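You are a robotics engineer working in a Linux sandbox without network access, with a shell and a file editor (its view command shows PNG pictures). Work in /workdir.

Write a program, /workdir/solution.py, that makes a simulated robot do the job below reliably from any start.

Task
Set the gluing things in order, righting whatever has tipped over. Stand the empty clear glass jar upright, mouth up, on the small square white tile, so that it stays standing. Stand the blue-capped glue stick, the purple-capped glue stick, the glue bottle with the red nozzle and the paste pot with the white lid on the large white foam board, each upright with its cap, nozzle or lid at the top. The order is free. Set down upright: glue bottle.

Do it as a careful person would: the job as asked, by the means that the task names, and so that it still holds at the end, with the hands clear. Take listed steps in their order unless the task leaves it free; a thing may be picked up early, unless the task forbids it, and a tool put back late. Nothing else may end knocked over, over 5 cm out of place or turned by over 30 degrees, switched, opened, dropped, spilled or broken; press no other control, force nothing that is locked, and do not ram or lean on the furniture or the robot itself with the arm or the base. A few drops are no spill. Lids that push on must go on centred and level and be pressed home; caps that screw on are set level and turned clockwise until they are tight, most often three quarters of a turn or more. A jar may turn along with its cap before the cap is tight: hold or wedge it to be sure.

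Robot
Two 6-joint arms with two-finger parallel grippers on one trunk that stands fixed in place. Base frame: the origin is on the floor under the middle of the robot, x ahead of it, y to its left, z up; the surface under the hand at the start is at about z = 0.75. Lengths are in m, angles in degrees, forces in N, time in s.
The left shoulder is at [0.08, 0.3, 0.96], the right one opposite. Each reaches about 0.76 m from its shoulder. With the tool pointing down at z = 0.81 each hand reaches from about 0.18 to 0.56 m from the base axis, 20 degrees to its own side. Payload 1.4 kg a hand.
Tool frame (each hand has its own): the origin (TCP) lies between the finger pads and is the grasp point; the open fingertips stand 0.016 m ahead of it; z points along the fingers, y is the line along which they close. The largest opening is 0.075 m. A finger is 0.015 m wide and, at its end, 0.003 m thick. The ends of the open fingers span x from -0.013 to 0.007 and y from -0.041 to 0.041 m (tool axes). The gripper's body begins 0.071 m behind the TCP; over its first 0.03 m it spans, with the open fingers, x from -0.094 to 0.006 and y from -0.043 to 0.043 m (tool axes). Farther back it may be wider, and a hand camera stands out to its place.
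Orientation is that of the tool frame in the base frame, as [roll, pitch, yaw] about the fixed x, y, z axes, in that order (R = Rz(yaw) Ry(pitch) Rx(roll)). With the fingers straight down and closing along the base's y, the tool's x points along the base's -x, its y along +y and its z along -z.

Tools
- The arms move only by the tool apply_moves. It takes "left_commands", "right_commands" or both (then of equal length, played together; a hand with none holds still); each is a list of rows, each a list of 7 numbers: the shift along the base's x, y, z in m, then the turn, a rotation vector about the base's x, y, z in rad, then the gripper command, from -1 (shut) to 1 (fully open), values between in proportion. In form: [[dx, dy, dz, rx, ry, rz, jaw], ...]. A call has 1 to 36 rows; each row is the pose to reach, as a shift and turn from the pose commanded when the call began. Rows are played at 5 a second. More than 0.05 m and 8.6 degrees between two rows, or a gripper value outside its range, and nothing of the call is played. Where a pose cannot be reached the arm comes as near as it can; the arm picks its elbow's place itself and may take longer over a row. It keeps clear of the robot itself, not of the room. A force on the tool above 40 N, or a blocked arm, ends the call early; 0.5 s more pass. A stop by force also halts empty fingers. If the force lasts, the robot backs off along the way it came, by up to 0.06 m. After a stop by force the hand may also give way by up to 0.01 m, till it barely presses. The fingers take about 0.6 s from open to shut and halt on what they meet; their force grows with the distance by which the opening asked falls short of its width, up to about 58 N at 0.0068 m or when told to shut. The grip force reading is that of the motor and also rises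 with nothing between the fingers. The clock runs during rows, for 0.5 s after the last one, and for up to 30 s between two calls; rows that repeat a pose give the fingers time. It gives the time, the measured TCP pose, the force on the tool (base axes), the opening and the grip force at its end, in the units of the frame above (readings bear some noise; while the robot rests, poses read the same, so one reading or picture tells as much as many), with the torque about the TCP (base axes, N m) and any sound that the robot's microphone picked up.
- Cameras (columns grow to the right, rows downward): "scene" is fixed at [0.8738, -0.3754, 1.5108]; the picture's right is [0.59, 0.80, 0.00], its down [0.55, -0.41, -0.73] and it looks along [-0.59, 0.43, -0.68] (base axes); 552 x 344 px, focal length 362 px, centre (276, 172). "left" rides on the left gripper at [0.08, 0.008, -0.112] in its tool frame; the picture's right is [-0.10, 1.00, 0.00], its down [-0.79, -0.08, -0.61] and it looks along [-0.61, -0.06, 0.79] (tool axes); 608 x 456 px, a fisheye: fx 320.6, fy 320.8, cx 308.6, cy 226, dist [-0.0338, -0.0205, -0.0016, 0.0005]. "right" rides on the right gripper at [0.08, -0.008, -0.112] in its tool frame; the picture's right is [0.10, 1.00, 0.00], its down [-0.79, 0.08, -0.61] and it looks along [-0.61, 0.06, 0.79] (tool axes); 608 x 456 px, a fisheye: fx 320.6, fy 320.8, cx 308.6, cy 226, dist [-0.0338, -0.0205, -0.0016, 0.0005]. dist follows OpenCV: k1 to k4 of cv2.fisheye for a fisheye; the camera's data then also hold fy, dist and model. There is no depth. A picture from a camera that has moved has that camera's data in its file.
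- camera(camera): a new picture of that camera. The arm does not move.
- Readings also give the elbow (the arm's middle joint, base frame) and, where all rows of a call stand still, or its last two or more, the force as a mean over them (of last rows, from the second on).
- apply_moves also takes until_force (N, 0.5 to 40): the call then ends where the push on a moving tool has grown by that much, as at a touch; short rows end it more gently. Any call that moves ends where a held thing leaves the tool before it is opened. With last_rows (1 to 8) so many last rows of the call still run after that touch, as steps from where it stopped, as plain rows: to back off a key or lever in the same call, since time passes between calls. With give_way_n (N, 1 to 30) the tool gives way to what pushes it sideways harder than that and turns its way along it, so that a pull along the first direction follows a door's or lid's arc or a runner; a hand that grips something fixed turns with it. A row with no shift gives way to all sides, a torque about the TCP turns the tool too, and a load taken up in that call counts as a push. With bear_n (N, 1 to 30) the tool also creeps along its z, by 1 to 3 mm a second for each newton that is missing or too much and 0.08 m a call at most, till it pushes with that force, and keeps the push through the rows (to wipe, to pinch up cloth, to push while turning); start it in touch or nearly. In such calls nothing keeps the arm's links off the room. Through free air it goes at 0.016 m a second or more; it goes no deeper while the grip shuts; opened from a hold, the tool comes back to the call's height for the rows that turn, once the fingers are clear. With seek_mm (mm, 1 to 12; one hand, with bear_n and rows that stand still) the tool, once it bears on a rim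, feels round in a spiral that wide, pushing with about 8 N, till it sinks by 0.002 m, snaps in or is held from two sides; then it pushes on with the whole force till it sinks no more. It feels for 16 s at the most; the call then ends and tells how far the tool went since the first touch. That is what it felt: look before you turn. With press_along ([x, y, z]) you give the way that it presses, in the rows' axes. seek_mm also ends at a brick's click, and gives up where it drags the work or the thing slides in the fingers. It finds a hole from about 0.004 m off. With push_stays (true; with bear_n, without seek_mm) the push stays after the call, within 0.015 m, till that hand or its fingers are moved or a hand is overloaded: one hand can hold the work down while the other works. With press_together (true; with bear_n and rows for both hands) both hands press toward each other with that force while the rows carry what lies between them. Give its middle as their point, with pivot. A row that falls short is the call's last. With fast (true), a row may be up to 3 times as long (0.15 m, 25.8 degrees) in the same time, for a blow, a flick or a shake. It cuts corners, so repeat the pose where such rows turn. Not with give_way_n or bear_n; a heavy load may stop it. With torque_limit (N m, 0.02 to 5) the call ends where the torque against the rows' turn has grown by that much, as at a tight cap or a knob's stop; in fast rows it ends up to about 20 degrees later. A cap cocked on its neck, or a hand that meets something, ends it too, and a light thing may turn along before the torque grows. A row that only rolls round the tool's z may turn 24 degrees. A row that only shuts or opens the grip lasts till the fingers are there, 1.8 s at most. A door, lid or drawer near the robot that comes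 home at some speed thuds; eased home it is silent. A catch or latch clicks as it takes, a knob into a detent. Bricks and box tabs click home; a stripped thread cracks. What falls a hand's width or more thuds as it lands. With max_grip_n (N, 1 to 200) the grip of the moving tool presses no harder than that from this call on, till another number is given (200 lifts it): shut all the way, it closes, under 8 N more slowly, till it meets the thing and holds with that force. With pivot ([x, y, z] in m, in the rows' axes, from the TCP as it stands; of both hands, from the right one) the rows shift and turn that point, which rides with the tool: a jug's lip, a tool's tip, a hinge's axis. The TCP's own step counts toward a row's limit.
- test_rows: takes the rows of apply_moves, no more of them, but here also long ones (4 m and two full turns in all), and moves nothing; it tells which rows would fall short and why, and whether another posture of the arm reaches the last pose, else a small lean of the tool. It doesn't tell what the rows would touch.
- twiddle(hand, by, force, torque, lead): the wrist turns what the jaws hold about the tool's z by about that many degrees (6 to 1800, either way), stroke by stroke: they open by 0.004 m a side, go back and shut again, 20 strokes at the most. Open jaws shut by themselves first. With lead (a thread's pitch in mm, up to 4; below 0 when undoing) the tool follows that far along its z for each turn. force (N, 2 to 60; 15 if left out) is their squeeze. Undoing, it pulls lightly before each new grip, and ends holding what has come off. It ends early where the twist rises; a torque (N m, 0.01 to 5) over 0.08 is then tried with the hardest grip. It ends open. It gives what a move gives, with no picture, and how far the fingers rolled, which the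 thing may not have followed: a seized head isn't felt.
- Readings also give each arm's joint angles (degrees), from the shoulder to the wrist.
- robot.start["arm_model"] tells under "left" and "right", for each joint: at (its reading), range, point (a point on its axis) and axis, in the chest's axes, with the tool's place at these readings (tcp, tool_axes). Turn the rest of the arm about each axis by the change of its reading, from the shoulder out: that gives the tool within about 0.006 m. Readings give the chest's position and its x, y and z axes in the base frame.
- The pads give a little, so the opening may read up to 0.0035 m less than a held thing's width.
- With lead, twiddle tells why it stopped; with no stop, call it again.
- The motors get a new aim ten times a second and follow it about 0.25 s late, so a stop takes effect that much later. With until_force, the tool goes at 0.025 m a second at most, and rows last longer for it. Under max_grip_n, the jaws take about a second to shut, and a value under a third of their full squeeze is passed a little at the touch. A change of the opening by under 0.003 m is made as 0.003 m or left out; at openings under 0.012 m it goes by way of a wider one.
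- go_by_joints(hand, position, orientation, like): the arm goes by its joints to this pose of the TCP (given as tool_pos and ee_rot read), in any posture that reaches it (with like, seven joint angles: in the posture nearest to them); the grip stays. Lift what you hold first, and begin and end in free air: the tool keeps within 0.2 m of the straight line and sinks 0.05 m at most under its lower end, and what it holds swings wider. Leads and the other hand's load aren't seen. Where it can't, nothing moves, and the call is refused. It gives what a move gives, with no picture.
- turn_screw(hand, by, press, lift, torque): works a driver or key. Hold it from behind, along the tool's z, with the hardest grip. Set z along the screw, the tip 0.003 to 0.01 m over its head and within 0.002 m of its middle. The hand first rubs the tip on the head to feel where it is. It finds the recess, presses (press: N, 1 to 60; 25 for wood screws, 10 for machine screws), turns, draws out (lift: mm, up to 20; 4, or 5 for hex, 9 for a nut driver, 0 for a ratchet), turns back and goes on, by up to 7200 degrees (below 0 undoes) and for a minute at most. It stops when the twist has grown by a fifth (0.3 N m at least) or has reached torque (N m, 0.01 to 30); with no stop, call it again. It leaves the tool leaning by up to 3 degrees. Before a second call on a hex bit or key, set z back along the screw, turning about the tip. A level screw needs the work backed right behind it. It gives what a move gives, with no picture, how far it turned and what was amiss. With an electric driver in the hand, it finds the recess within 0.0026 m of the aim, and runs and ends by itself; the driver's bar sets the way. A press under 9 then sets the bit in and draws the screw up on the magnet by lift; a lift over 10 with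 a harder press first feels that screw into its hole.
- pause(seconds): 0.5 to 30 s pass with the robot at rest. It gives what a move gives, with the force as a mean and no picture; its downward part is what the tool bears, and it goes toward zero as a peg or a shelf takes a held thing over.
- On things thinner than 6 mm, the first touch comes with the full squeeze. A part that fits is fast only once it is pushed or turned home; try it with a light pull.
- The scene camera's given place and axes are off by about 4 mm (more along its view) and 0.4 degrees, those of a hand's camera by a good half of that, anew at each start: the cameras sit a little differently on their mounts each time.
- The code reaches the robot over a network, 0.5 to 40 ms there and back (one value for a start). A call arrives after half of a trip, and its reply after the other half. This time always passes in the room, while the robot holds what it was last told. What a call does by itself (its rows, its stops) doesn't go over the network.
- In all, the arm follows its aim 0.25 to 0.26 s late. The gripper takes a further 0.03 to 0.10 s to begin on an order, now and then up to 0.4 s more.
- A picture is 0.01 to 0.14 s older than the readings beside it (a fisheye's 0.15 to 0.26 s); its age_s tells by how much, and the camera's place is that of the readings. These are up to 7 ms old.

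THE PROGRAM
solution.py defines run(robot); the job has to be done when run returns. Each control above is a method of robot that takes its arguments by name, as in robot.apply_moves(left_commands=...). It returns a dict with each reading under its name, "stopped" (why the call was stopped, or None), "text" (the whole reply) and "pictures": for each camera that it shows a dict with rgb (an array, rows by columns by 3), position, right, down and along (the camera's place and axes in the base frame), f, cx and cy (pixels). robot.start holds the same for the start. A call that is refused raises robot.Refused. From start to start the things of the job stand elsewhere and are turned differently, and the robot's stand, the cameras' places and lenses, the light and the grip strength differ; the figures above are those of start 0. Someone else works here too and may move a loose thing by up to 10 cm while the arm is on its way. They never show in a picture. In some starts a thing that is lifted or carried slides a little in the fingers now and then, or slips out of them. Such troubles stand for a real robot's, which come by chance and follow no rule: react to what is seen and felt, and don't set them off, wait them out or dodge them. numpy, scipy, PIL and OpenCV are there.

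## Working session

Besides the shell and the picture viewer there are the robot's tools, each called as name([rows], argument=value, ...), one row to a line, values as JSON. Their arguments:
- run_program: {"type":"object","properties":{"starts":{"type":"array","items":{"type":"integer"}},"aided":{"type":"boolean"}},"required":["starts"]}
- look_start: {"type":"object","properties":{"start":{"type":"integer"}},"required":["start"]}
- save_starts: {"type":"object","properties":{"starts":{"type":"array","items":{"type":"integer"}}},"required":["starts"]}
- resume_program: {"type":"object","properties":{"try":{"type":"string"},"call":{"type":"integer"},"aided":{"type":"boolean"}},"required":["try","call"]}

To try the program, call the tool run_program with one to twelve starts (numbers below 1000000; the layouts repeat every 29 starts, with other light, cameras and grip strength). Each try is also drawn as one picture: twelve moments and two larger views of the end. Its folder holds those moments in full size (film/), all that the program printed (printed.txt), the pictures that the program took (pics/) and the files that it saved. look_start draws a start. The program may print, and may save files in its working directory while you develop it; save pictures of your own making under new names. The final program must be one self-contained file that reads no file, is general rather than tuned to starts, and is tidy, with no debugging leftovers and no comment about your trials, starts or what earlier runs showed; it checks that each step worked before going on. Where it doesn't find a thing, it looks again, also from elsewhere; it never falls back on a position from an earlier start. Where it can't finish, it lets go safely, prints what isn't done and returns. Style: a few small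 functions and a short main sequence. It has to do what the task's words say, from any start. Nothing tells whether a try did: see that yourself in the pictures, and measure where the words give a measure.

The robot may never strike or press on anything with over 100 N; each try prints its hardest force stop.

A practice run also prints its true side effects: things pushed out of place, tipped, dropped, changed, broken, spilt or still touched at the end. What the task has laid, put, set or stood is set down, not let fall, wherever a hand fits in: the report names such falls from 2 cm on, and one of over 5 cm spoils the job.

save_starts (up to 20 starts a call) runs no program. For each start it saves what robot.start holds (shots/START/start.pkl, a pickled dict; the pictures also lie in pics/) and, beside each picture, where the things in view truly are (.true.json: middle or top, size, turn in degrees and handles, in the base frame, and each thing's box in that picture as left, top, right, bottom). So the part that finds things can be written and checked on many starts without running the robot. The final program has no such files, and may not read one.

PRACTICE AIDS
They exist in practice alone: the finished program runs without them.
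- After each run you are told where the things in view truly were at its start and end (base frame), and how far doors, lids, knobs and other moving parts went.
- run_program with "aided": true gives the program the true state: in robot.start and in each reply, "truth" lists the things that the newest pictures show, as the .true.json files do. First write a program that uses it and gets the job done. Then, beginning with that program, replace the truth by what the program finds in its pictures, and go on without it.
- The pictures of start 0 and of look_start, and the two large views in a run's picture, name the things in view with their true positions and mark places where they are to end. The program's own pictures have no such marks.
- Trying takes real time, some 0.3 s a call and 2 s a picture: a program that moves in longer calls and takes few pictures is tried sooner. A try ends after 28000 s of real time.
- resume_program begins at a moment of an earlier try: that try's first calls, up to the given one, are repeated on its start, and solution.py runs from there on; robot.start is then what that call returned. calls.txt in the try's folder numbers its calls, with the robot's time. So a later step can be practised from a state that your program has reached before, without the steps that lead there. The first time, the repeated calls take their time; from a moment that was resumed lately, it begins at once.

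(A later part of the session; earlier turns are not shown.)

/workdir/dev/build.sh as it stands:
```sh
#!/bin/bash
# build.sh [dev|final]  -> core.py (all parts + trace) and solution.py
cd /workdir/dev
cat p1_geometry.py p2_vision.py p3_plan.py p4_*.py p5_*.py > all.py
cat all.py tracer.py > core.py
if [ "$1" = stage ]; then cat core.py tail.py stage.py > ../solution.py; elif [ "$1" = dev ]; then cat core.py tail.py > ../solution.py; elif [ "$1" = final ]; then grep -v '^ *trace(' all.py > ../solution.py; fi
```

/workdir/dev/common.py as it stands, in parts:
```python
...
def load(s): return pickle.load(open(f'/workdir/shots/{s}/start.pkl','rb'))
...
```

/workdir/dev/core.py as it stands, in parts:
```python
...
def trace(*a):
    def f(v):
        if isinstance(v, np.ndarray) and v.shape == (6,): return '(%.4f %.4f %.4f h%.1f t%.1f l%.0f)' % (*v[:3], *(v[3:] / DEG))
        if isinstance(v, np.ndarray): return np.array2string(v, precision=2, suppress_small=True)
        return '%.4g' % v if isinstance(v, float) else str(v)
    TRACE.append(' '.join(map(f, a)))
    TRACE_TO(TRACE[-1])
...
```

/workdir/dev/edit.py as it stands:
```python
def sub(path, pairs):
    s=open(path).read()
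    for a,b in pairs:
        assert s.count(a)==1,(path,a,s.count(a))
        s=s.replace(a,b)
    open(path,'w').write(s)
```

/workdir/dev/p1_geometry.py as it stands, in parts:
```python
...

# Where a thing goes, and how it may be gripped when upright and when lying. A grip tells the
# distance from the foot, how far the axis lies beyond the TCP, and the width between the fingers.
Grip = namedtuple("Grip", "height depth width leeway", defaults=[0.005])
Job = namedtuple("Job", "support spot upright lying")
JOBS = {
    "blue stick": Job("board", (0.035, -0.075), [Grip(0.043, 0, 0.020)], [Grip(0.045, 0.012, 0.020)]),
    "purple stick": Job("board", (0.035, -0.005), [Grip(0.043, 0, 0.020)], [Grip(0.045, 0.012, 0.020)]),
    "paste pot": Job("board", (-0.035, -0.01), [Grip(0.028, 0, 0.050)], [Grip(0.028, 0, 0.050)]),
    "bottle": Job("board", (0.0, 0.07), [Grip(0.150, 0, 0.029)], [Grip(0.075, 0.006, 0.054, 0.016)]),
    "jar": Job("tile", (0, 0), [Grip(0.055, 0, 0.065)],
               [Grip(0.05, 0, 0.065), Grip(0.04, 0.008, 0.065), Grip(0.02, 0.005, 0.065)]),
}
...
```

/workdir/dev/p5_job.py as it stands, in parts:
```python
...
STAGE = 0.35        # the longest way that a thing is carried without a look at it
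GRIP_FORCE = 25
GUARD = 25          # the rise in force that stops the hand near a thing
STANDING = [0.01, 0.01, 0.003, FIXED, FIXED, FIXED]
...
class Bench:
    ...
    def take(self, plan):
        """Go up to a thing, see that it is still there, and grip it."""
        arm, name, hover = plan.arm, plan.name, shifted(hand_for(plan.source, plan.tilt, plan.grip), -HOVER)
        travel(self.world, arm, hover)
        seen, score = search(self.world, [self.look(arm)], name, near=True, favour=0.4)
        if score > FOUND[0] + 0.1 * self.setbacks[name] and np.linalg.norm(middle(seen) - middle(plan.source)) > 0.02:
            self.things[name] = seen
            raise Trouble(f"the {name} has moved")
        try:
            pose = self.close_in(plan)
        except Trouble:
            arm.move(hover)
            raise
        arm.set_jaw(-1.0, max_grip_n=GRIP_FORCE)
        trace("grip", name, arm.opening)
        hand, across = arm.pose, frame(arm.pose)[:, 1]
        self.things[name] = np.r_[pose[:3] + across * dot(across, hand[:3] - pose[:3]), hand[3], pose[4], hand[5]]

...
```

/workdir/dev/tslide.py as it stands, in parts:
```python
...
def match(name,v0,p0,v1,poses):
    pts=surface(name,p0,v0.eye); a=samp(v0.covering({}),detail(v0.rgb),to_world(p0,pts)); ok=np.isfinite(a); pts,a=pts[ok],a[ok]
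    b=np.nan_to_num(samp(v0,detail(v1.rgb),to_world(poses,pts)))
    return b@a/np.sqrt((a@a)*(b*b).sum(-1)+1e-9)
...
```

```bash
cd /workdir/dev; cat ../runs/033_start84/printed.txt | head -20; ls ../runs/033_start84; grep -n "max_grip" ../runs/033_start84/calls.txt | cut -c1-260 | head; cat story.py | head -40
```

```text
Looking again, since the jar has come down off its place.
All things stand in their places.
calls.txt
film
film.png
pics
printed.txt
solution.py
"""story.py RUN [from [to]] : trace merged with changes of the truth"""
import sys,pickle,numpy as np
d='/workdir/runs/'+sys.argv[1]; log=pickle.load(open(d+'/log.pkl','rb')); lo=int(sys.argv[2]) if len(sys.argv)>2 else 0; hi=int(sys.argv[3]) if len(sys.argv)>3 else 1e9
tr={}
for l in open(d+'/trace.txt'):
    i,_,s=l.rstrip().partition(' ')
    if i.isdigit(): tr.setdefault(int(i),[]).append(s)
last={}
for i,(m,kw,r) in enumerate(log):
    for t in r.get('truth') or []:
        n=t['name']
        if n in('rinsing jar','drip tile','white glue bottle','foam base board','glue stick','paste pot','paint pot') and 'centre' in t:
            v=np.r_[t['centre'],t.get('tilt',0)/1e3]; L=last.setdefault(n,[])
            if not any(abs(v-u).max()<0.0009 for u in L):
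                if n=='glue stick': L.append(v)
                else: L[:]=[v]
                if lo<=i<=hi and i>0: print(i,'      TRUE',n,t['centre'],'yaw',t['yaw'],'tilt',t.get('tilt'),'foot',t['foot_top_z'][0])
    if lo<=i<=hi:
        for s in tr.get(i,[]): print(i,s[:175])
```

```bash
cd /workdir/dev; cat > /tmp/grips.py <<'E'
import glob,re
rows=[]
for f in sorted(glob.glob('/workdir/runs/0[123]*/trace.txt')):
    L=open(f).read().split('\n'); plan=None; sights=[]
    for k,l in enumerate(L):
        if ' plan jar' in l: plan=l; sights=[]
        if ' sight jar' in l: sights.append(l)
        m=re.match(r'(\d+) grip jar (\S+)',l)
        if m and plan:
            s=[x for x in L[k+1:k+14] if re.match(r'\d+ (slide|TROUBLE)',x)]
            g=re.findall(r'\((.*?)\)',plan)[0].split()
            z=[float(re.findall(r'\((.*?)\)',x)[1].split()[2]) for x in sights[-3:]]
            src=re.findall(r'\((.*?)\)',sights[-1])[0].split()
            rows.append((float(m[2])*1e3,f.split('/')[3],m[1],g[4],g[5],src[4],[round((a-float(src[2]))*1e3) for a in z],s[0][:70] if s else None))
rows.sort()
for r in rows[:32]: print(*r)
import numpy as np
print(len(rows),np.percentile([r[0] for r in rows],[10,25,50,75,90]))
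E
python /tmp/grips.py; sed -n '330,345p' ../runs/033_start84/calls.txt | cut -c1-200
```

```text
330 670.5 s apply_moves
331 671.6 s pause
332 671.6 s camera
333 674.1 s apply_moves
334 675.1 s pause
335 675.2 s camera
336 678.2 s apply_moves
337 679.3 s pause
338 679.3 s camera
339 682.7 s apply_moves
340 689.3 s apply_moves
341 690.3 s pause
342 690.4 s camera
343 692.8 s apply_moves
344 693.9 s pause
345 693.9 s cameraTraceback (most recent call last):
  File "/tmp/grips.py", line 14, in <module>
    rows.append((float(m[2])*1e3,f.split('/')[3],m[1],g[4],g[5],src[4],[round((a-float(src[2]))*1e3) for a in z],s[0][:70] if s else None))
                                                           ~^^^
IndexError: list index out of range
```

```bash
cd /workdir/dev; sed -i "s#runs/0\[123\]\*/trace#runs/0[123]*/trace#; s#        if m and plan:#        if m and plan and f.split('/')[3]>'012':#" /tmp/grips.py; python /tmp/grips.py
```

```text
64.0 015_start28 403 t210.0 l5 t90.0 [-4, -3, -3] 409 slide jar 0 0.8855 0.7855 0.1495
64.10000000000001 013_start13 318 t215.0 l0 t90.0 [-4, -2, -2] 325 slide jar 0 0.468 0.368 0.1529
64.19999999999999 022_start2 343 t130.0 l-5 t-90.0 [-2, -1, -1] 349 TROUBLE stopped in row 5 (left hand): the held thing left the tool
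64.4 012_start5 673 t135.1 l15 t90.1 [1, 2, 2] 680 slide jar 0 0.4668 0.3668 0.1218
64.4 016_start8 293 t215.0 l-5 t90.0 [-4, -5, -5] 299 slide jar 0 1.058 0.8575 0.2486
64.5 018_start34 225 t135.0 l15 t90.0 [0, 1, 2] 233 slide jar 0 0.3222 0.1222 0.1271
64.60000000000001 022_start2 379 t130.0 l-10 t-90.0 [-1, -2, -2] 386 slide jar 0 0.3026 0.1026 0.2083
64.60000000000001 024_start60 310 t215.0 l0 t90.0 [-4, -5, -7] 316 slide jar 0 0.2329 0.03287 0.06899
64.69999999999999 012_start10 347 t215.0 l0 t90.0 [-1, -1, -2] 360 TROUBLE stopped in row 5 (left hand): the held thing left the tool
64.69999999999999 014_start19 705 t215.0 l0 t90.0 [-2, -4, -4] 711 slide jar 0 1.009 0.9091 0.1834
64.69999999999999 015_start25 312 t215.0 l0 t90.0 [-4, -2, -4] 318 slide jar 0 0.9593 0.8593 0.2159
64.69999999999999 018_start31 275 t215.0 l0 t90.0 [-1, -5, -5] 281 slide jar 0 1.108 0.908 0.2005
64.69999999999999 021_start48 260 t215.0 l0 t90.0 [-5, -5, -4] 266 slide jar 0 1.093 0.8927 0.1628
64.69999999999999 023_start54 252 t215.0 l0 t90.0 [-5, -6, -6] 258 slide jar 0 0.8417 0.6417 0.1827
64.69999999999999 023_start56 351 t205.0 l20 t90.0 [-3, -3, -3] 359 slide jar 0 1.067 0.8671 0.2525
64.8 012_start5 344 t140.0 l35 t90.0 [0, -4, 0] 355 TROUBLE the hand fell short of its pose
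64.8 012_start7 255 t215.0 l0 t90.0 [0, 1, 1] 261 slide jar 0 0.9182 0.8182 0.06877
64.8 014_start19 952 t215.0 l0 t90.0 [-4, -5, -4] 958 slide jar 0 1.019 0.9194 0.1925
64.8 015_start20 335 t215.0 l0 t90.0 [-5, -5, -5] 341 TROUBLE stopped in row 6 (left hand): the held thing left the tool
64.8 016_start5 250 t140.0 l35 t90.0 [-2, 0, 1] 257 slide jar 0 0.6262 0.4262 0.1246
64.8 018_start29 329 t215.0 l0 t90.0 [-4, -5, -5] 335 slide jar 0 1.153 0.9531 0.1117
64.8 018_start35 249 t215.0 l0 t90.0 [-2, -3, -2] 256 slide jar 0 0.8703 0.6703 0.1205
64.8 022_start16 449 t160.0 l0 t0.0 [0, 1, 0] 455 slide jar 0 0.9113 0.7113 0.4441
64.8 024_start50 275 t220.0 l0 t90.0 [-3, -3, -3] 281 slide jar 0 1.007 0.8073 0.1039
64.9 012_start10 501 t160.0 l0 t0.0 [-1, 0, 0] 507 slide jar 22 0.3152 0.2151 0.3152
64.9 013_start1 268 t215.0 l0 t90.0 [-1, -5, -9] 274 slide jar 0 0.8669 0.7669 0.2033
64.9 013_start10 301 t215.0 l0 t90.0 [-2, -2, -2] 307 slide jar 0 0.8594 0.7594 0.1618
64.9 013_start14 254 t215.0 l0 t90.0 [-3, -4, -4] 260 slide jar 0 0.8233 0.7233 0.09251
64.9 015_start20 295 t160.0 l0 t90.0 [-2, -2, 1] 301 slide jar 0 0.7499 0.6499 0.1258
64.9 024_start57 262 t215.0 l0 t90.0 [-4, -4, -3] 268 slide jar 0 1.015 0.8148 0.146
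64.9 031_start81 279 t210.0 l0 t90.0 [-4, -4, -5] 285 slide jar 0 0.9989 0.7989 0.1414
65.0 016_start4 258 t215.0 l0 t90.0 [-2, -3, -4] 265 slide jar 0 0.972 0.772 0.1601
174 [64.8   65.225 65.7   65.8   65.8  ]
```

```bash
cd /workdir/dev; cat > /tmp/mk.py <<'E'
import pickle,sys,numpy as np
log=pickle.load(open('/workdir/runs/024_start60/log.pkl','rb'))
force=float(sys.argv[1])
calls=[]
for i in range(310,int(sys.argv[2])):
    m,kw,r=log[i]
    kw={k:(np.array(v).tolist() if not isinstance(v,(str,float,int)) else v) for k,v in kw.items()}
    if 'max_grip_n' in kw: kw['max_grip_n']=force
    calls.append((m,kw))
    if len(sys.argv)>3: print(i,m,{k:(len(v) if isinstance(v,list) else v) for k,v in kw.items()},r.get('left_opening'),r.get('left_grip_force'),[ (t['centre'],t.get('tilt')) for t in r.get('truth') or [] if t['name']=='rinsing jar'])
open('/workdir/solution.py','w').write('CALLS=%r\n'%calls+'''
def run(robot):
    for m,kw in CALLS:
        r=getattr(robot,m)(**kw)
        if m=='camera': print([(t['centre'],t.get('tilt')) for t in r.get('truth') or [] if t['name']=='rinsing jar'])
        elif m=='pause': print(r['left_opening'],r['left_grip_force'])
''')
E
python /tmp/mk.py 25 335 v; sed -n '307,313p' ../runs/024_start60/calls.txt
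```

```text
310 apply_moves {'left_commands': 5, 'max_grip_n': 25.0} 0.0646 23.0 [([0.457, 0.397, 0.783], 90)]
311 pause {'seconds': 0.5} 0.0646 23.5 [([0.457, 0.397, 0.783], 90)]
312 camera {'camera': 'left'} None None [([0.457, 0.397, 0.783], 90)]
313 apply_moves {'left_commands': 6} 0.0646 25.4 [([0.457, 0.392, 0.803], 42)]
314 apply_moves {'left_commands': 3} 0.0646 25.6 [([0.459, 0.393, 0.81], 42)]
315 pause {'seconds': 0.5} 0.0646 25.4 [([0.459, 0.393, 0.81], 42)]
316 camera {'camera': 'left'} None None [([0.459, 0.393, 0.81], 42)]
317 apply_moves {'left_commands': 29} 0.0646 25.0 [([0.399, 0.37, 0.829], 16)]
318 apply_moves {'left_commands': 3} 0.0646 25.2 [([0.398, 0.368, 0.827], 15)]
319 pause {'seconds': 0.5} 0.0646 25.4 [([0.398, 0.368, 0.827], 15)]
320 camera {'camera': 'left'} None None [([0.398, 0.368, 0.827], 15)]
321 apply_moves {'left_commands': 29} 0.0646 25.7 [([0.383, 0.283, 0.834], 7)]
322 apply_moves {'left_commands': 3} 0.0646 24.9 [([0.384, 0.283, 0.834], 7)]
323 pause {'seconds': 0.5} 0.0646 25.1 [([0.384, 0.283, 0.834], 7)]
324 camera {'camera': 'left'} None None [([0.384, 0.283, 0.834], 7)]
325 apply_moves {'left_commands': 29} 0.0643 23.6 [([0.392, 0.189, 0.833], 24)]
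326 apply_moves {'left_commands': 3} 0.0643 23.6 [([0.395, 0.184, 0.834], 25)]
327 apply_moves {'left_commands': 3} 0.0643 24.0 [([0.395, 0.185, 0.834], 25)]
328 pause {'seconds': 0.5} 0.0643 23.6 [([0.395, 0.185, 0.834], 25)]
329 camera {'camera': 'left'} None None [([0.395, 0.185, 0.834], 25)]
330 apply_moves {'left_commands': 31} 0.0643 23.8 [([0.457, 0.117, 0.831], 48)]
331 apply_moves {'left_commands': 3} 0.0643 23.9 [([0.461, 0.116, 0.834], 49)]
332 apply_moves {'left_commands': 3} 0.0643 23.4 [([0.46, 0.116, 0.834], 49)]
333 pause {'seconds': 0.5} 0.0643 23.9 [([0.46, 0.116, 0.834], 49)]
334 camera {'camera': 'left'} None None [([0.46, 0.116, 0.834], 49)]
307 583.5 s apply_moves
308 584.6 s pause
309 584.6 s camera
310 586.9 s apply_moves
311 587.9 s pause
312 587.9 s camera
313 590.5 s apply_moves
```

resume_program(try="024_start60", call=309, aided=true)

```text
start 60: the program ran to its end; ended at 629 s after 25 calls; force stops 0; side effects: water jar is still touched; picture: runs/034_start60/film.png
truly, at the start (base frame, m): rinsing jar middle [0.591, 0.252, 0.782], turned -89.0 degrees; drip tile middle [0.457, 0.122, 0.753], turned 120.0 degrees; white glue bottle middle [0.562, 0.066, 0.837], turned -178.0 degrees; foam base board top [0.43, -0.169, 0.755], turned -90.0 degrees; glue stick middle [0.58, -0.209, 0.791], turned -90.0 degrees; glue stick middle [0.6, -0.119, 0.791], turned -90.0 degrees; paste pot middle [0.44, 0.031, 0.775], turned -90.0 degrees; paint pot lid middle [0.48, 0.251, 0.797], turned -90.0 degrees; paint pot middle [0.48, 0.251, 0.775], turned -90.0 degrees; foam base board middle [0.43, -0.169, 0.752], turned -90.0 degrees; glue stick cap middle [0.58, -0.209, 0.822], turned -90.0 degrees; blue glue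 stick knob middle [0.58, -0.209, 0.756], turned to -0.0 degrees (shut 0.0, open 720.0); paper swim ring middle [0.635, -0.315, 0.75], its own corners [[0.624, -0.304, 0.75], [0.624, -0.326, 0.75], [0.646, -0.326, 0.75], [0.646, -0.304, 0.75]], 100% lying open; glue stick cap middle [0.6, -0.119, 0.822], turned -90.0 degrees; paper swim ring middle [0.63, -0.385, 0.75], its own corners [[0.619, -0.374, 0.75], [0.619, -0.396, 0.75], [0.641, -0.396, 0.75], [0.641, -0.374, 0.75]], 100% lying open; paste pot lid middle [0.44, 0.031, 0.797], turned -90.0 degrees
truly, at the end (base frame, m): rinsing jar middle [0.462, 0.114, 0.832], turned -142.0 degrees; drip tile middle [0.457, 0.122, 0.753], turned 120.0 degrees; white glue bottle middle [0.437, -0.105, 0.842], turned -154.0 degrees; foam base board top [0.431, -0.169, 0.755], turned -90.0 degrees; glue stick middle [0.467, -0.242, 0.796], turned -149.0 degrees; glue stick middle [0.468, -0.176, 0.796], turned -149.0 degrees; paste pot middle [0.397, -0.178, 0.78], turned -2.0 degrees; paint pot lid middle [0.48, 0.251, 0.797], turned -90.0 degrees; paint pot middle [0.48, 0.251, 0.775], turned -90.0 degrees; paper slide middle [0.706, 0.063, 0.761], its own corners [[0.65, 0.108, 0.758], [0.635, 0.073, 0.758], [0.744, 0.032, 0.75], [0.755, 0.057, 0.75]], 75% lying open; glue stick cap middle [0.468, -0.176, 0.827], turned -149.0 degrees; foam base board middle [0.431, -0.169, 0.752], turned -90.0 degrees; paste pot lid middle [0.397, -0.178, 0.802], turned -2.0 degrees; purple glue stick knob middle [0.468, -0.176, 0.761], turned to -0.0 degrees (shut 0.0, open 720.0); black binder clip jaw middle [0.766, 0.0, 0.758], turned to -0.0 degrees (shut 0.0, open 38.0); binder clip middle [0.767, -0.002, 0.758], turned -50.0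 degrees
truly, parts that move: blue glue stick knob turns from 0 (shut) to 720 (open) degrees: -0 at the start, -0 to -0 on the way, 0 at the end; purple glue stick knob turns from 0 (shut) to 720 (open) degrees: -0 at the start, -0 to -0 on the way, -0 at the end; black binder clip jaw turns from 0 (shut) to 38 (open) degrees: -0 at the start, -0 to -0 on the way, -0 at the end
0.0646 23.3
[([0.457, 0.397, 0.783], 90)]
0.0643 25.2
[([0.46, 0.392, 0.808], 37)]
0.0643 25.8
[([0.398, 0.367, 0.826], 12)]
0.0643 25.7
[([0.384, 0.283, 0.832], 12)]
0.0642 24.4
[([0.394, 0.185, 0.83], 29)]
0.0642 24.4
[([0.462, 0.114, 0.832], 53)]
```

```bash
cd /workdir/dev; python /tmp/mk.py 45 335
```

```text
(no output)
```

resume_program(try="024_start60", call=309, aided=true)

```text
start 60: the program ran to its end; ended at 629 s after 25 calls; force stops 0; side effects: water jar is still touched; picture: runs/035_start60/film.png
truly, at the start (base frame, m): rinsing jar middle [0.591, 0.252, 0.782], turned -89.0 degrees; drip tile middle [0.457, 0.122, 0.753], turned 120.0 degrees; white glue bottle middle [0.562, 0.066, 0.837], turned -178.0 degrees; foam base board top [0.43, -0.169, 0.755], turned -90.0 degrees; glue stick middle [0.58, -0.209, 0.791], turned -90.0 degrees; glue stick middle [0.6, -0.119, 0.791], turned -90.0 degrees; paste pot middle [0.44, 0.031, 0.775], turned -90.0 degrees; paint pot lid middle [0.48, 0.251, 0.797], turned -90.0 degrees; paint pot middle [0.48, 0.251, 0.775], turned -90.0 degrees; foam base board middle [0.43, -0.169, 0.752], turned -90.0 degrees; glue stick cap middle [0.58, -0.209, 0.822], turned -90.0 degrees; blue glue stick knob middle [0.58, -0.209, 0.756], turned to -0.0 degrees (shut 0.0, open 720.0); paper swim ring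 middle [0.635, -0.315, 0.75], its own corners [[0.624, -0.304, 0.75], [0.624, -0.326, 0.75], [0.646, -0.326, 0.75], [0.646, -0.304, 0.75]], 100% lying open; glue stick cap middle [0.6, -0.119, 0.822], turned -90.0 degrees; paper swim ring middle [0.63, -0.385, 0.75], its own corners [[0.619, -0.374, 0.75], [0.619, -0.396, 0.75], [0.641, -0.396, 0.75], [0.641, -0.374, 0.75]], 100% lying open; paste pot lid middle [0.44, 0.031, 0.797], turned -90.0 degrees
truly, at the end (base frame, m): rinsing jar middle [0.446, 0.137, 0.837], turned -142.0 degrees; drip tile middle [0.457, 0.122, 0.753], turned 120.0 degrees; white glue bottle middle [0.437, -0.105, 0.842], turned -154.0 degrees; foam base board top [0.431, -0.169, 0.755], turned -90.0 degrees; glue stick middle [0.467, -0.242, 0.796], turned -149.0 degrees; glue stick middle [0.468, -0.176, 0.796], turned -149.0 degrees; paste pot middle [0.397, -0.178, 0.78], turned -2.0 degrees; paint pot lid middle [0.48, 0.251, 0.797], turned -90.0 degrees; paint pot middle [0.48, 0.251, 0.775], turned -90.0 degrees; paper slide middle [0.706, 0.063, 0.761], its own corners [[0.65, 0.108, 0.758], [0.635, 0.073, 0.758], [0.744, 0.032, 0.75], [0.755, 0.057, 0.75]], 75% lying open; glue stick cap middle [0.468, -0.176, 0.827], turned -149.0 degrees; foam base board middle [0.431, -0.169, 0.752], turned -90.0 degrees; paste pot lid middle [0.397, -0.178, 0.802], turned -2.0 degrees; purple glue stick knob middle [0.468, -0.176, 0.761], turned to -0.0 degrees (shut 0.0, open 720.0); black binder clip jaw middle [0.766, 0.0, 0.758], turned to -0.0 degrees (shut 0.0, open 38.0); binder clip middle [0.767, -0.002, 0.758], turned -50.0 degrees
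truly, parts that move: blue glue stick knob turns from 0 (shut) to 720 (open) degrees: -0 at the start, -0 to -0 on the way, -0 at the end; purple glue stick knob turns from 0 (shut) to 720 (open) degrees: -0 at the start, -0 to -0 on the way, -0 at the end; black binder clip jaw turns from 0 (shut) to 38 (open) degrees: -0 at the start, -0 to -0 on the way, -0 at the end
0.0644 40.8
[([0.457, 0.397, 0.783], 90)]
0.0644 41.2
[([0.46, 0.399, 0.829], 90)]
0.0644 40.6
[([0.396, 0.366, 0.844], 64)]
0.0644 40.7
[([0.376, 0.281, 0.85], 41)]
0.0638 37.4
[([0.38, 0.19, 0.846], 23)]
0.0625 38.7
[([0.446, 0.137, 0.837], 4)]
```

```bash
cd /workdir/dev; python /tmp/mk.py 200 335
```

```text
(no output)
```

resume_program(try="024_start60", call=309, aided=true)

```text
start 60: the program ran to its end; ended at 628 s after 25 calls; force stops 0; side effects: water jar is still touched; picture: runs/036_start60/film.png
truly, at the start (base frame, m): rinsing jar middle [0.591, 0.252, 0.782], turned -89.0 degrees; drip tile middle [0.457, 0.122, 0.753], turned 120.0 degrees; white glue bottle middle [0.562, 0.066, 0.837], turned -178.0 degrees; foam base board top [0.43, -0.169, 0.755], turned -90.0 degrees; glue stick middle [0.58, -0.209, 0.791], turned -90.0 degrees; glue stick middle [0.6, -0.119, 0.791], turned -90.0 degrees; paste pot middle [0.44, 0.031, 0.775], turned -90.0 degrees; paint pot lid middle [0.48, 0.251, 0.797], turned -90.0 degrees; paint pot middle [0.48, 0.251, 0.775], turned -90.0 degrees; foam base board middle [0.43, -0.169, 0.752], turned -90.0 degrees; glue stick cap middle [0.58, -0.209, 0.822], turned -90.0 degrees; blue glue stick knob middle [0.58, -0.209, 0.756], turned to -0.0 degrees (shut 0.0, open 720.0); paper swim ring middle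 [0.635, -0.315, 0.75], its own corners [[0.624, -0.304, 0.75], [0.624, -0.326, 0.75], [0.646, -0.326, 0.75], [0.646, -0.304, 0.75]], 100% lying open; glue stick cap middle [0.6, -0.119, 0.822], turned -90.0 degrees; paper swim ring middle [0.63, -0.385, 0.75], its own corners [[0.619, -0.374, 0.75], [0.619, -0.396, 0.75], [0.641, -0.396, 0.75], [0.641, -0.374, 0.75]], 100% lying open; paste pot lid middle [0.44, 0.031, 0.797], turned -90.0 degrees
truly, at the end (base frame, m): rinsing jar middle [0.45, 0.131, 0.839], turned -142.0 degrees; drip tile middle [0.457, 0.122, 0.753], turned 120.0 degrees; white glue bottle middle [0.437, -0.105, 0.842], turned -154.0 degrees; foam base board top [0.431, -0.169, 0.755], turned -90.0 degrees; glue stick middle [0.467, -0.242, 0.796], turned -149.0 degrees; glue stick middle [0.468, -0.176, 0.796], turned -149.0 degrees; paste pot middle [0.397, -0.178, 0.78], turned -2.0 degrees; paint pot lid middle [0.48, 0.251, 0.797], turned -90.0 degrees; paint pot middle [0.48, 0.251, 0.775], turned -90.0 degrees; paper slide middle [0.706, 0.063, 0.761], its own corners [[0.65, 0.108, 0.758], [0.635, 0.073, 0.758], [0.744, 0.032, 0.75], [0.755, 0.057, 0.75]], 75% lying open; glue stick cap middle [0.468, -0.176, 0.827], turned -149.0 degrees; foam base board middle [0.431, -0.169, 0.752], turned -90.0 degrees; paste pot lid middle [0.397, -0.178, 0.802], turned -2.0 degrees; purple glue stick knob middle [0.468, -0.176, 0.761], turned to -0.0 degrees (shut 0.0, open 720.0); black binder clip jaw middle [0.766, 0.0, 0.758], turned to -0.0 degrees (shut 0.0, open 38.0); binder clip middle [0.767, -0.002, 0.758], turned -50.0 degrees
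truly, parts that move: blue glue stick knob turns from 0 (shut) to 720 (open) degrees: -0 at the start, -0 to -0 on the way, -0 at the end; purple glue stick knob turns from 0 (shut) to 720 (open) degrees: -0 at the start, -0 to -0 on the way, -0 at the end; black binder clip jaw turns from 0 (shut) to 38 (open) degrees: -0 at the start, -0 to -0 on the way, -0 at the end
0.0641 51.8
[([0.457, 0.396, 0.783], 90)]
0.0641 52.3
[([0.458, 0.397, 0.827], 90)]
0.0641 51.7
[([0.396, 0.366, 0.844], 64)]
0.0641 51.6
[([0.376, 0.28, 0.849], 41)]
0.0641 51.7
[([0.382, 0.19, 0.845], 23)]
0.0637 50.0
[([0.45, 0.131, 0.839], 2)]
```

```bash
cd /workdir/dev; cat >> /tmp/grips.py <<'E'
print('---')
import collections
for lo,hi in((100,150),(150,200),(200,230)):
    R=[r for r in rows if lo<=float(r[3][1:])<hi and abs(abs(float(r[5][1:]))-90)<1]
    d=collections.defaultdict(list)
    for r in R: d[r[6][-1]].append(round(r[0],1))
    print(lo,hi)
    for z in sorted(d): print('  ',z,d[z])
E
python /tmp/grips.py | sed -n '/---/,$p'; cat > /tmp/z.py <<'E'
import cv2,numpy as np,glob
R='/workdir/runs/'
print(glob.glob(R+'036_start60/pics/*'))
fs=sorted(glob.glob(R+'036_start60/pics/*left.png'),key=lambda f:int(f.split('/')[-1].split('_')[0]))[-6:]
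t=[cv2.imread(f)[40:400,130:490] for f in fs]
cv2.imwrite('/workdir/view/z.png',cv2.resize(np.vstack([np.hstack(t[:3]),np.hstack(t[3:6])]),None,fx=1.3,fy=1.3))
E
python /tmp/z.py
```

```text
---
100 150
   -3 [65.8]
   -2 [64.6]
   -1 [64.2, 65.7, 65.7]
   0 [64.8, 65.5, 65.8, 65.8, 65.8]
   1 [64.8, 65.6, 65.8, 65.8, 65.8]
   2 [64.4, 64.5, 65.6, 65.8, 65.8]
150 200
   -10 [65.8]
   -7 [65.8]
   -6 [65.7]
   -5 [65.0, 65.5, 65.9]
   -4 [65.3, 65.5, 65.7, 65.7, 65.8, 65.8, 65.8, 65.8]
   -3 [65.5, 65.6, 65.6, 65.7, 65.7, 65.7, 65.8, 65.8, 65.8, 65.8, 65.8, 66.0]
   -2 [65.5, 65.7, 65.7, 65.7, 65.7, 65.7, 65.7, 65.8, 65.8, 65.8, 65.8, 65.8, 65.8, 65.8]
   -1 [65.4, 65.6, 65.7, 65.8, 65.8, 65.8, 65.8, 65.8, 65.8, 65.8, 65.9]
   0 [65.7, 65.7, 65.8, 65.8, 65.8, 65.8, 66.0]
   1 [64.9, 65.8, 65.8, 65.8, 65.8, 65.9, 65.9, 65.9]
   2 [65.7, 65.8, 65.8, 65.8, 66.0]
   3 [65.8]
   4 [65.7, 65.8]
200 230
   -9 [64.9]
   -7 [64.6]
   -6 [64.7, 65.6]
   -5 [64.4, 64.7, 64.8, 64.8, 64.9, 65.0, 65.1, 65.6]
   -4 [64.7, 64.7, 64.7, 64.8, 64.9, 65.0, 65.0, 65.1, 65.2, 65.3, 65.5, 65.5, 65.6, 65.7]
   -3 [64.0, 64.7, 64.8, 64.9, 65.0, 65.0, 65.3, 65.3, 65.4, 65.8]
   -2 [64.1, 64.7, 64.8, 64.9, 65.0, 65.1, 65.5, 65.6, 66.3]
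   -1 [65.4, 65.5, 65.5, 65.5, 65.5, 65.6, 65.7, 65.7]
   0 [65.2, 65.7, 65.7, 65.8, 65.9, 66.0]
   1 [64.8, 65.1, 65.3, 65.4, 65.5, 65.6, 65.6, 65.7, 65.7, 65.8]
   2 [65.6, 65.6, 65.7, 65.8]
['/workdir/runs/036_start60/pics/356_left.json', '/workdir/runs/036_start60/pics/374_left.json', '/workdir/runs/036_start60/pics/364_left.png', '/workdir/runs/036_start60/pics/353_left.png', '/workdir/runs/036_start60/pics/360_left.png', '/workdir/runs/036_start60/pics/379_left.png', '/workdir/runs/036_start60/pics/368_left.json', '/workdir/runs/036_start60/pics/379_left.json', '/workdir/runs/036_start60/pics/368_left.png', '/workdir/runs/036_start60/pics/364_left.json', '/workdir/runs/036_start60/pics/353_left.json', '/workdir/runs/036_start60/pics/356_left.png', '/workdir/runs/036_start60/pics/360_left.json', '/workdir/runs/036_start60/pics/374_left.png']
```

View /workdir/view/z.png

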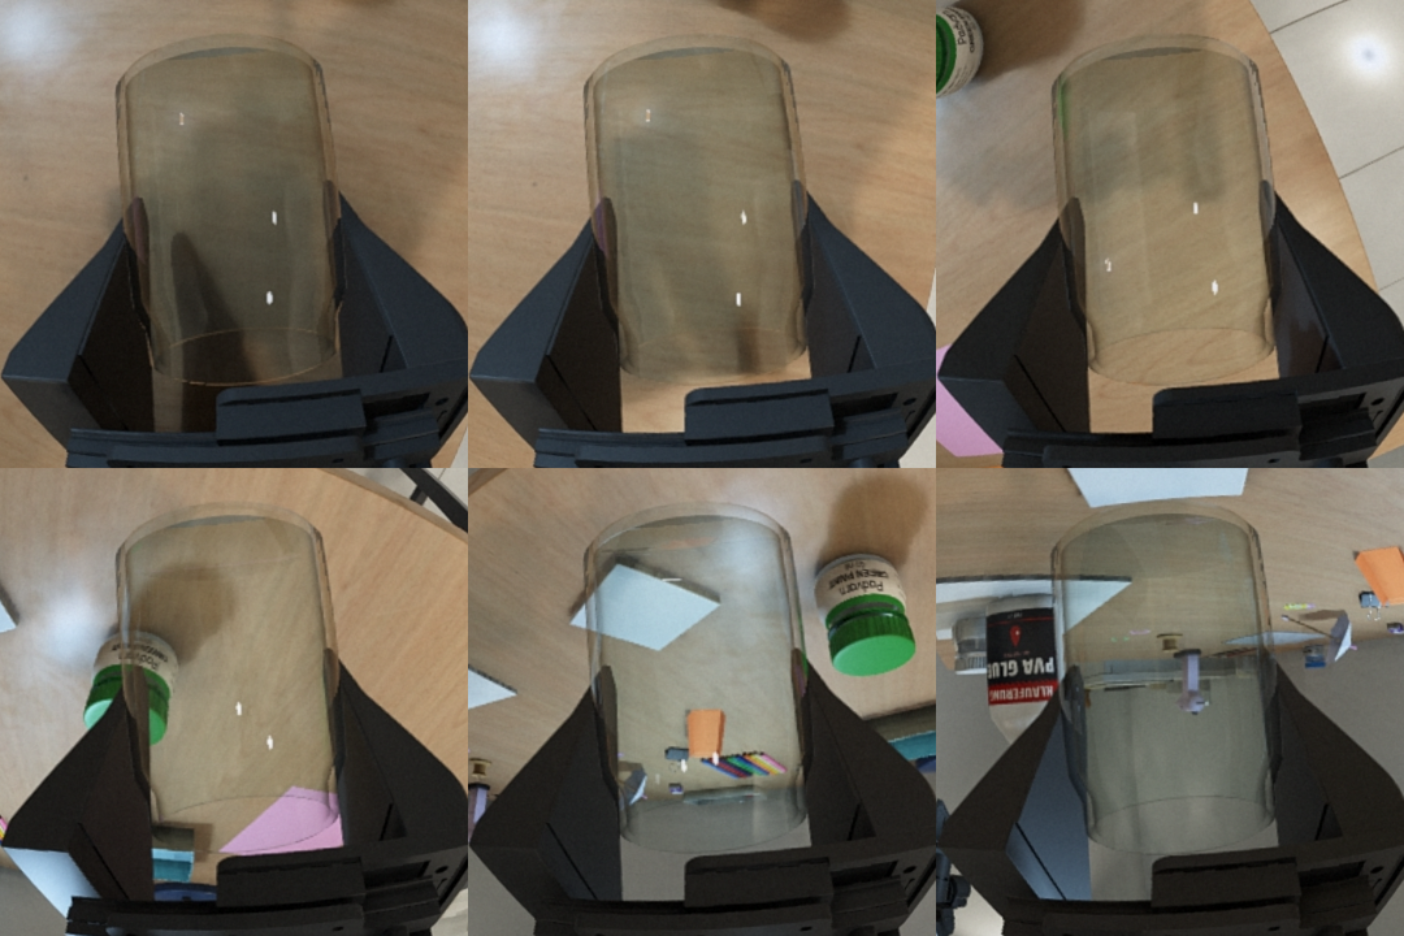

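```bash
cd /workdir/dev; cat > /tmp/land.py <<'E'
import glob,re,pickle,numpy as np,os,sys
out=[]
for f in sorted(glob.glob('/workdir/runs/0[123]*/trace.txt')):
    run=f.split('/')[3]
    if run<'015': continue
    L=open(f).read().split('\n'); log=None
    idx=[k for k,l in enumerate(L) if re.match(r'\d+ plan ',l)]+[len(L)]
    for a,b in zip(idx,idx[1:]):
        if ' plan jar' not in L[a]: continue
        seg=L[a:b]
        g=[k for k,l in enumerate(seg) if ' grip jar' in l]
        if not g: continue
        src,dst=[[float(x.lstrip('htl')) for x in s.split()] for s in re.findall(r'\((.*?)\)',L[a])]
        pre=[l for l in seg[:g[0]] if ' sight jar' in l]; post=[l for l in seg[g[0]:] if ' sight jar' in l]
        if not post: continue
        P=lambda l:[[float(x.lstrip('htl')) for x in s.split()] for s in re.findall(r'\((.*?)\)',l)]
        g0,s0=P(pre[-1]); g1,s1=P(post[0])
        if abs(abs(g0[4])-90)>1 or abs(g1[4])>1: continue
        i=int(post[0].split()[0])
        if log is None: log=pickle.load(open(os.path.dirname(f)+'/log.pkl','rb'))
        T={}
        for e in log[:i+1]:
            for t in e[2].get('truth') or []:
                if 'centre' in t: T[t['name']]=t
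        if 'rinsing jar' not in T: continue
        d=(np.array(T['rinsing jar']['centre'])-T['drip tile']['centre'])[:2]*1e3
        h=np.radians(dst[3]); u=np.array([np.cos(h),np.sin(h)]); v=np.array([-u[1],u[0]])
        seen=(np.array(s1[:2])-g1[:2])*1e3
        out.append((src[4],round((s0[2]-g0[2])*1e3,1),run,seg[g[0]].split()[-1],dst[4],'true',round(d@u),round(d@v),'seen',round(seen@u),round(seen@v),T['rinsing jar'].get('tilt'),T['drip tile'].get('size')))
    del log
for r in sorted(out,key=lambda r:(r[0]>200,r[1])): print(*r[:-1])
print(out[0][-1])
E
python /tmp/land.py
```

```text
130.0 -2.6 024_start60 0.0658 220.0 true -2 1 seen -3 2 0
130.0 -1.8 022_start2 0.0646 220.0 true 1 1 seen -2 3 0
130.0 -1.0 024_start58 0.0657 220.0 true 6 -1 seen 2 0 0
125.0 -0.2 015_start25 0.0658 215.0 true -1 2 seen -2 0 0
130.0 0.4 015_start24 0.0658 220.0 true -3 2 seen -8 2 0
130.0 0.8 015_start21 0.0658 220.0 true -10 -3 seen -2 -4 0
130.0 0.8 015_start27 0.0658 220.0 true -1 1 seen -5 0 0
130.0 1.3 019_start19 0.0658 220.0 true 0 2 seen -1 4 0
130.0 1.6 022_start19 0.0658 220.0 true -1 1 seen -3 2 0
215.0 -6.5 024_start60 0.0646 125.0 true -20 -6 seen -15 -3 91
215.0 -5.7 023_start54 0.0647 125.0 true -3 1 seen 4 1 0
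215.0 -5.4 016_start8 0.0644 125.0 true -3 1 seen 5 0 0
215.0 -5.4 018_start29 0.0648 125.0 true 1 1 seen 12 1 0
210.0 -5.3 031_start81 0.0649 120.0 true -4 -2 seen 3 -5 0
215.0 -5.2 019_start37 0.065 125.0 true 0 1 seen 7 0 0
215.0 -4.9 018_start31 0.0647 125.0 true -2 1 seen 8 3 0
215.0 -4.9 023_start51 0.0651 125.0 true -4 0 seen 6 0 0
215.0 -4.4 015_start25 0.0647 125.0 true 23 -1 seen 13 -1 89
215.0 -4.3 016_start4 0.065 125.0 true -1 -2 seen 8 -2 0
215.0 -3.9 017_start16 0.0652 125.0 true -2 4 seen 6 3 0
215.0 -3.9 022_start16 0.065 125.0 true -2 3 seen 7 5 0
215.0 -3.8 021_start48 0.0647 125.0 true 0 2 seen 9 4 0
215.0 -3.7 018_start30 0.0655 125.0 true 3 4 seen 7 5 0
210.0 -3.7 021_start44 0.0656 120.0 true -4 -4 seen 0 0 0
215.0 -3.6 015_start26 0.0653 125.0 true -1 2 seen 7 1 0
215.0 -3.6 016_start9 0.0655 125.0 true -1 2 seen 8 5 0
220.0 -3.3 018_start33 0.0653 130.0 true -5 1 seen -3 3 0
215.0 -3.2 024_start57 0.0649 125.0 true 0 0 seen 8 1 0
220.0 -3.1 024_start50 0.0648 130.0 true -4 0 seen 2 -1 0
215.0 -3.0 031_start72 0.065 125.0 true -2 -3 seen 7 -3 0
215.0 -2.9 018_start34 0.065 125.0 true -3 1 seen 8 1 0
210.0 -2.8 015_start28 0.064 120.0 true -1 3 seen 4 1 0
215.0 -2.8 021_start43 0.0653 125.0 true -2 -3 seen 7 -1 0
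215.0 -2.6 024_start59 0.0658 125.0 true 3 4 seen 7 7 0
205.0 -2.5 023_start56 0.0647 115.0 true 3 3 seen 10 3 0
215.0 -2.1 023_start55 0.0655 125.0 true 1 2 seen 9 4 0
210.0 -2.0 024_start52 0.065 120.0 true -2 -1 seen 5 2 0
215.0 -1.8 018_start35 0.0648 125.0 true 3 1 seen 8 3 0
210.0 -1.7 016_start23 0.0656 120.0 true 1 -2 seen 12 -3 0
215.0 -1.7 018_start36 0.0663 125.0 true -7 -6 seen -3 -1 0
215.0 -1.4 017_start9 0.0656 125.0 true 2 1 seen 12 4 0
215.0 -1.1 016_start3 0.0655 125.0 true 7 2 seen 12 5 0
215.0 -1.0 021_start45 0.0655 125.0 true 1 2 seen 8 2 0
215.0 -0.9 016_start12 0.0655 125.0 true 2 -1 seen 12 2 0
215.0 -0.9 031_start80 0.0655 125.0 true 2 -1 seen 11 -1 0
215.0 -0.6 021_start47 0.0657 125.0 true 1 -3 seen 12 0 0
215.0 -0.4 019_start9 0.0657 125.0 true 8 3 seen -14 -2 0
215.0 -0.4 022_start9 0.0659 125.0 true 4 2 seen 15 5 0
215.0 0.0 016_start5 0.0652 125.0 true -2 3 seen 6 0 0
215.0 0.1 015_start22 0.066 125.0 true 2 0 seen 11 -1 0
220.0 0.4 024_start62 0.0658 130.0 true 0 1 seen 7 2 0
215.0 0.6 016_start2 0.0657 125.0 true 5 1 seen 14 5 0
215.0 0.6 021_start42 0.0654 125.0 true 4 2 seen 12 5 0
215.0 0.7 017_start19 0.0656 125.0 true 7 2 seen 14 2 0
215.0 0.9 021_start46 0.0651 125.0 true -2 0 seen 7 -3 0
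215.0 1.1 024_start61 0.0655 125.0 true 4 0 seen 9 5 0
215.0 1.7 021_start49 0.0658 125.0 true 9 1 seen 13 3 0
215.0 2.4 023_start57 0.0656 125.0 true 5 0 seen 13 1 0
215.0 2.5 018_start32 0.0657 125.0 true 12 -1 seen 4 0 0
[0.07, 0.07, 0.006]
```

```bash
cd /workdir/dev; cat > /tmp/e.py <<'E'
from edit import sub
sub('p1_geometry.py',[
('''# Where a thing goes, and how it may be gripped when upright and when lying. A grip tells the
# distance from the foot,''','''# Where a thing goes, how it may be gripped when upright and when lying, and how hard. A grip tells the
# distance from the foot,'''),
('Job = namedtuple("Job", "support spot upright lying")','Job = namedtuple("Job", "support spot upright lying force", defaults=[25])'),
('Grip(0.02, 0.005, 0.065)]),','Grip(0.02, 0.005, 0.065)], force=55),'),
])
sub('p5_job.py',[
('GRIP_FORCE = 25\n',''),
('max_grip_n=GRIP_FORCE','max_grip_n=JOBS[name].force'),
])
E
PYTHONPATH=. python /tmp/e.py; ./build.sh; ./build.sh final; diff old/final_032.py ../solution.py; cp ../solution.py old/final_037.py; md5sum ../solution.py; python -c "import sys; sys.path.insert(0,'/workdir'); import solution; print(solution.JOBS['jar'])"; rm -rf /workdir/__pycache__
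```

```text
51c51
< # Where a thing goes, and how it may be gripped when upright and when lying. A grip tells the
---
> # Where a thing goes, how it may be gripped when upright and when lying, and how hard. A grip tells the
54c54
< Job = namedtuple("Job", "support spot upright lying")
---
> Job = namedtuple("Job", "support spot upright lying force", defaults=[25])
61c61
<                [Grip(0.05, 0, 0.065), Grip(0.04, 0.008, 0.065), Grip(0.02, 0.005, 0.065)]),
---
>                [Grip(0.05, 0, 0.065), Grip(0.04, 0.008, 0.065), Grip(0.02, 0.005, 0.065)], force=55),
1056d1055
< GRIP_FORCE = 25
1213c1212
<         arm.set_jaw(-1.0, max_grip_n=GRIP_FORCE)
---
>         arm.set_jaw(-1.0, max_grip_n=JOBS[name].force)
a9f4201955f682f881357ec348f40747  ../solution.py
Job(support='tile', spot=(0, 0), upright=[Grip(height=0.055, depth=0, width=0.065, leeway=0.005)], lying=[Grip(height=0.05, depth=0, width=0.065, leeway=0.005), Grip(height=0.04, depth=0.008, width=0.065, leeway=0.005), Grip(height=0.02, depth=0.005, width=0.065, leeway=0.005)], force=55)
```

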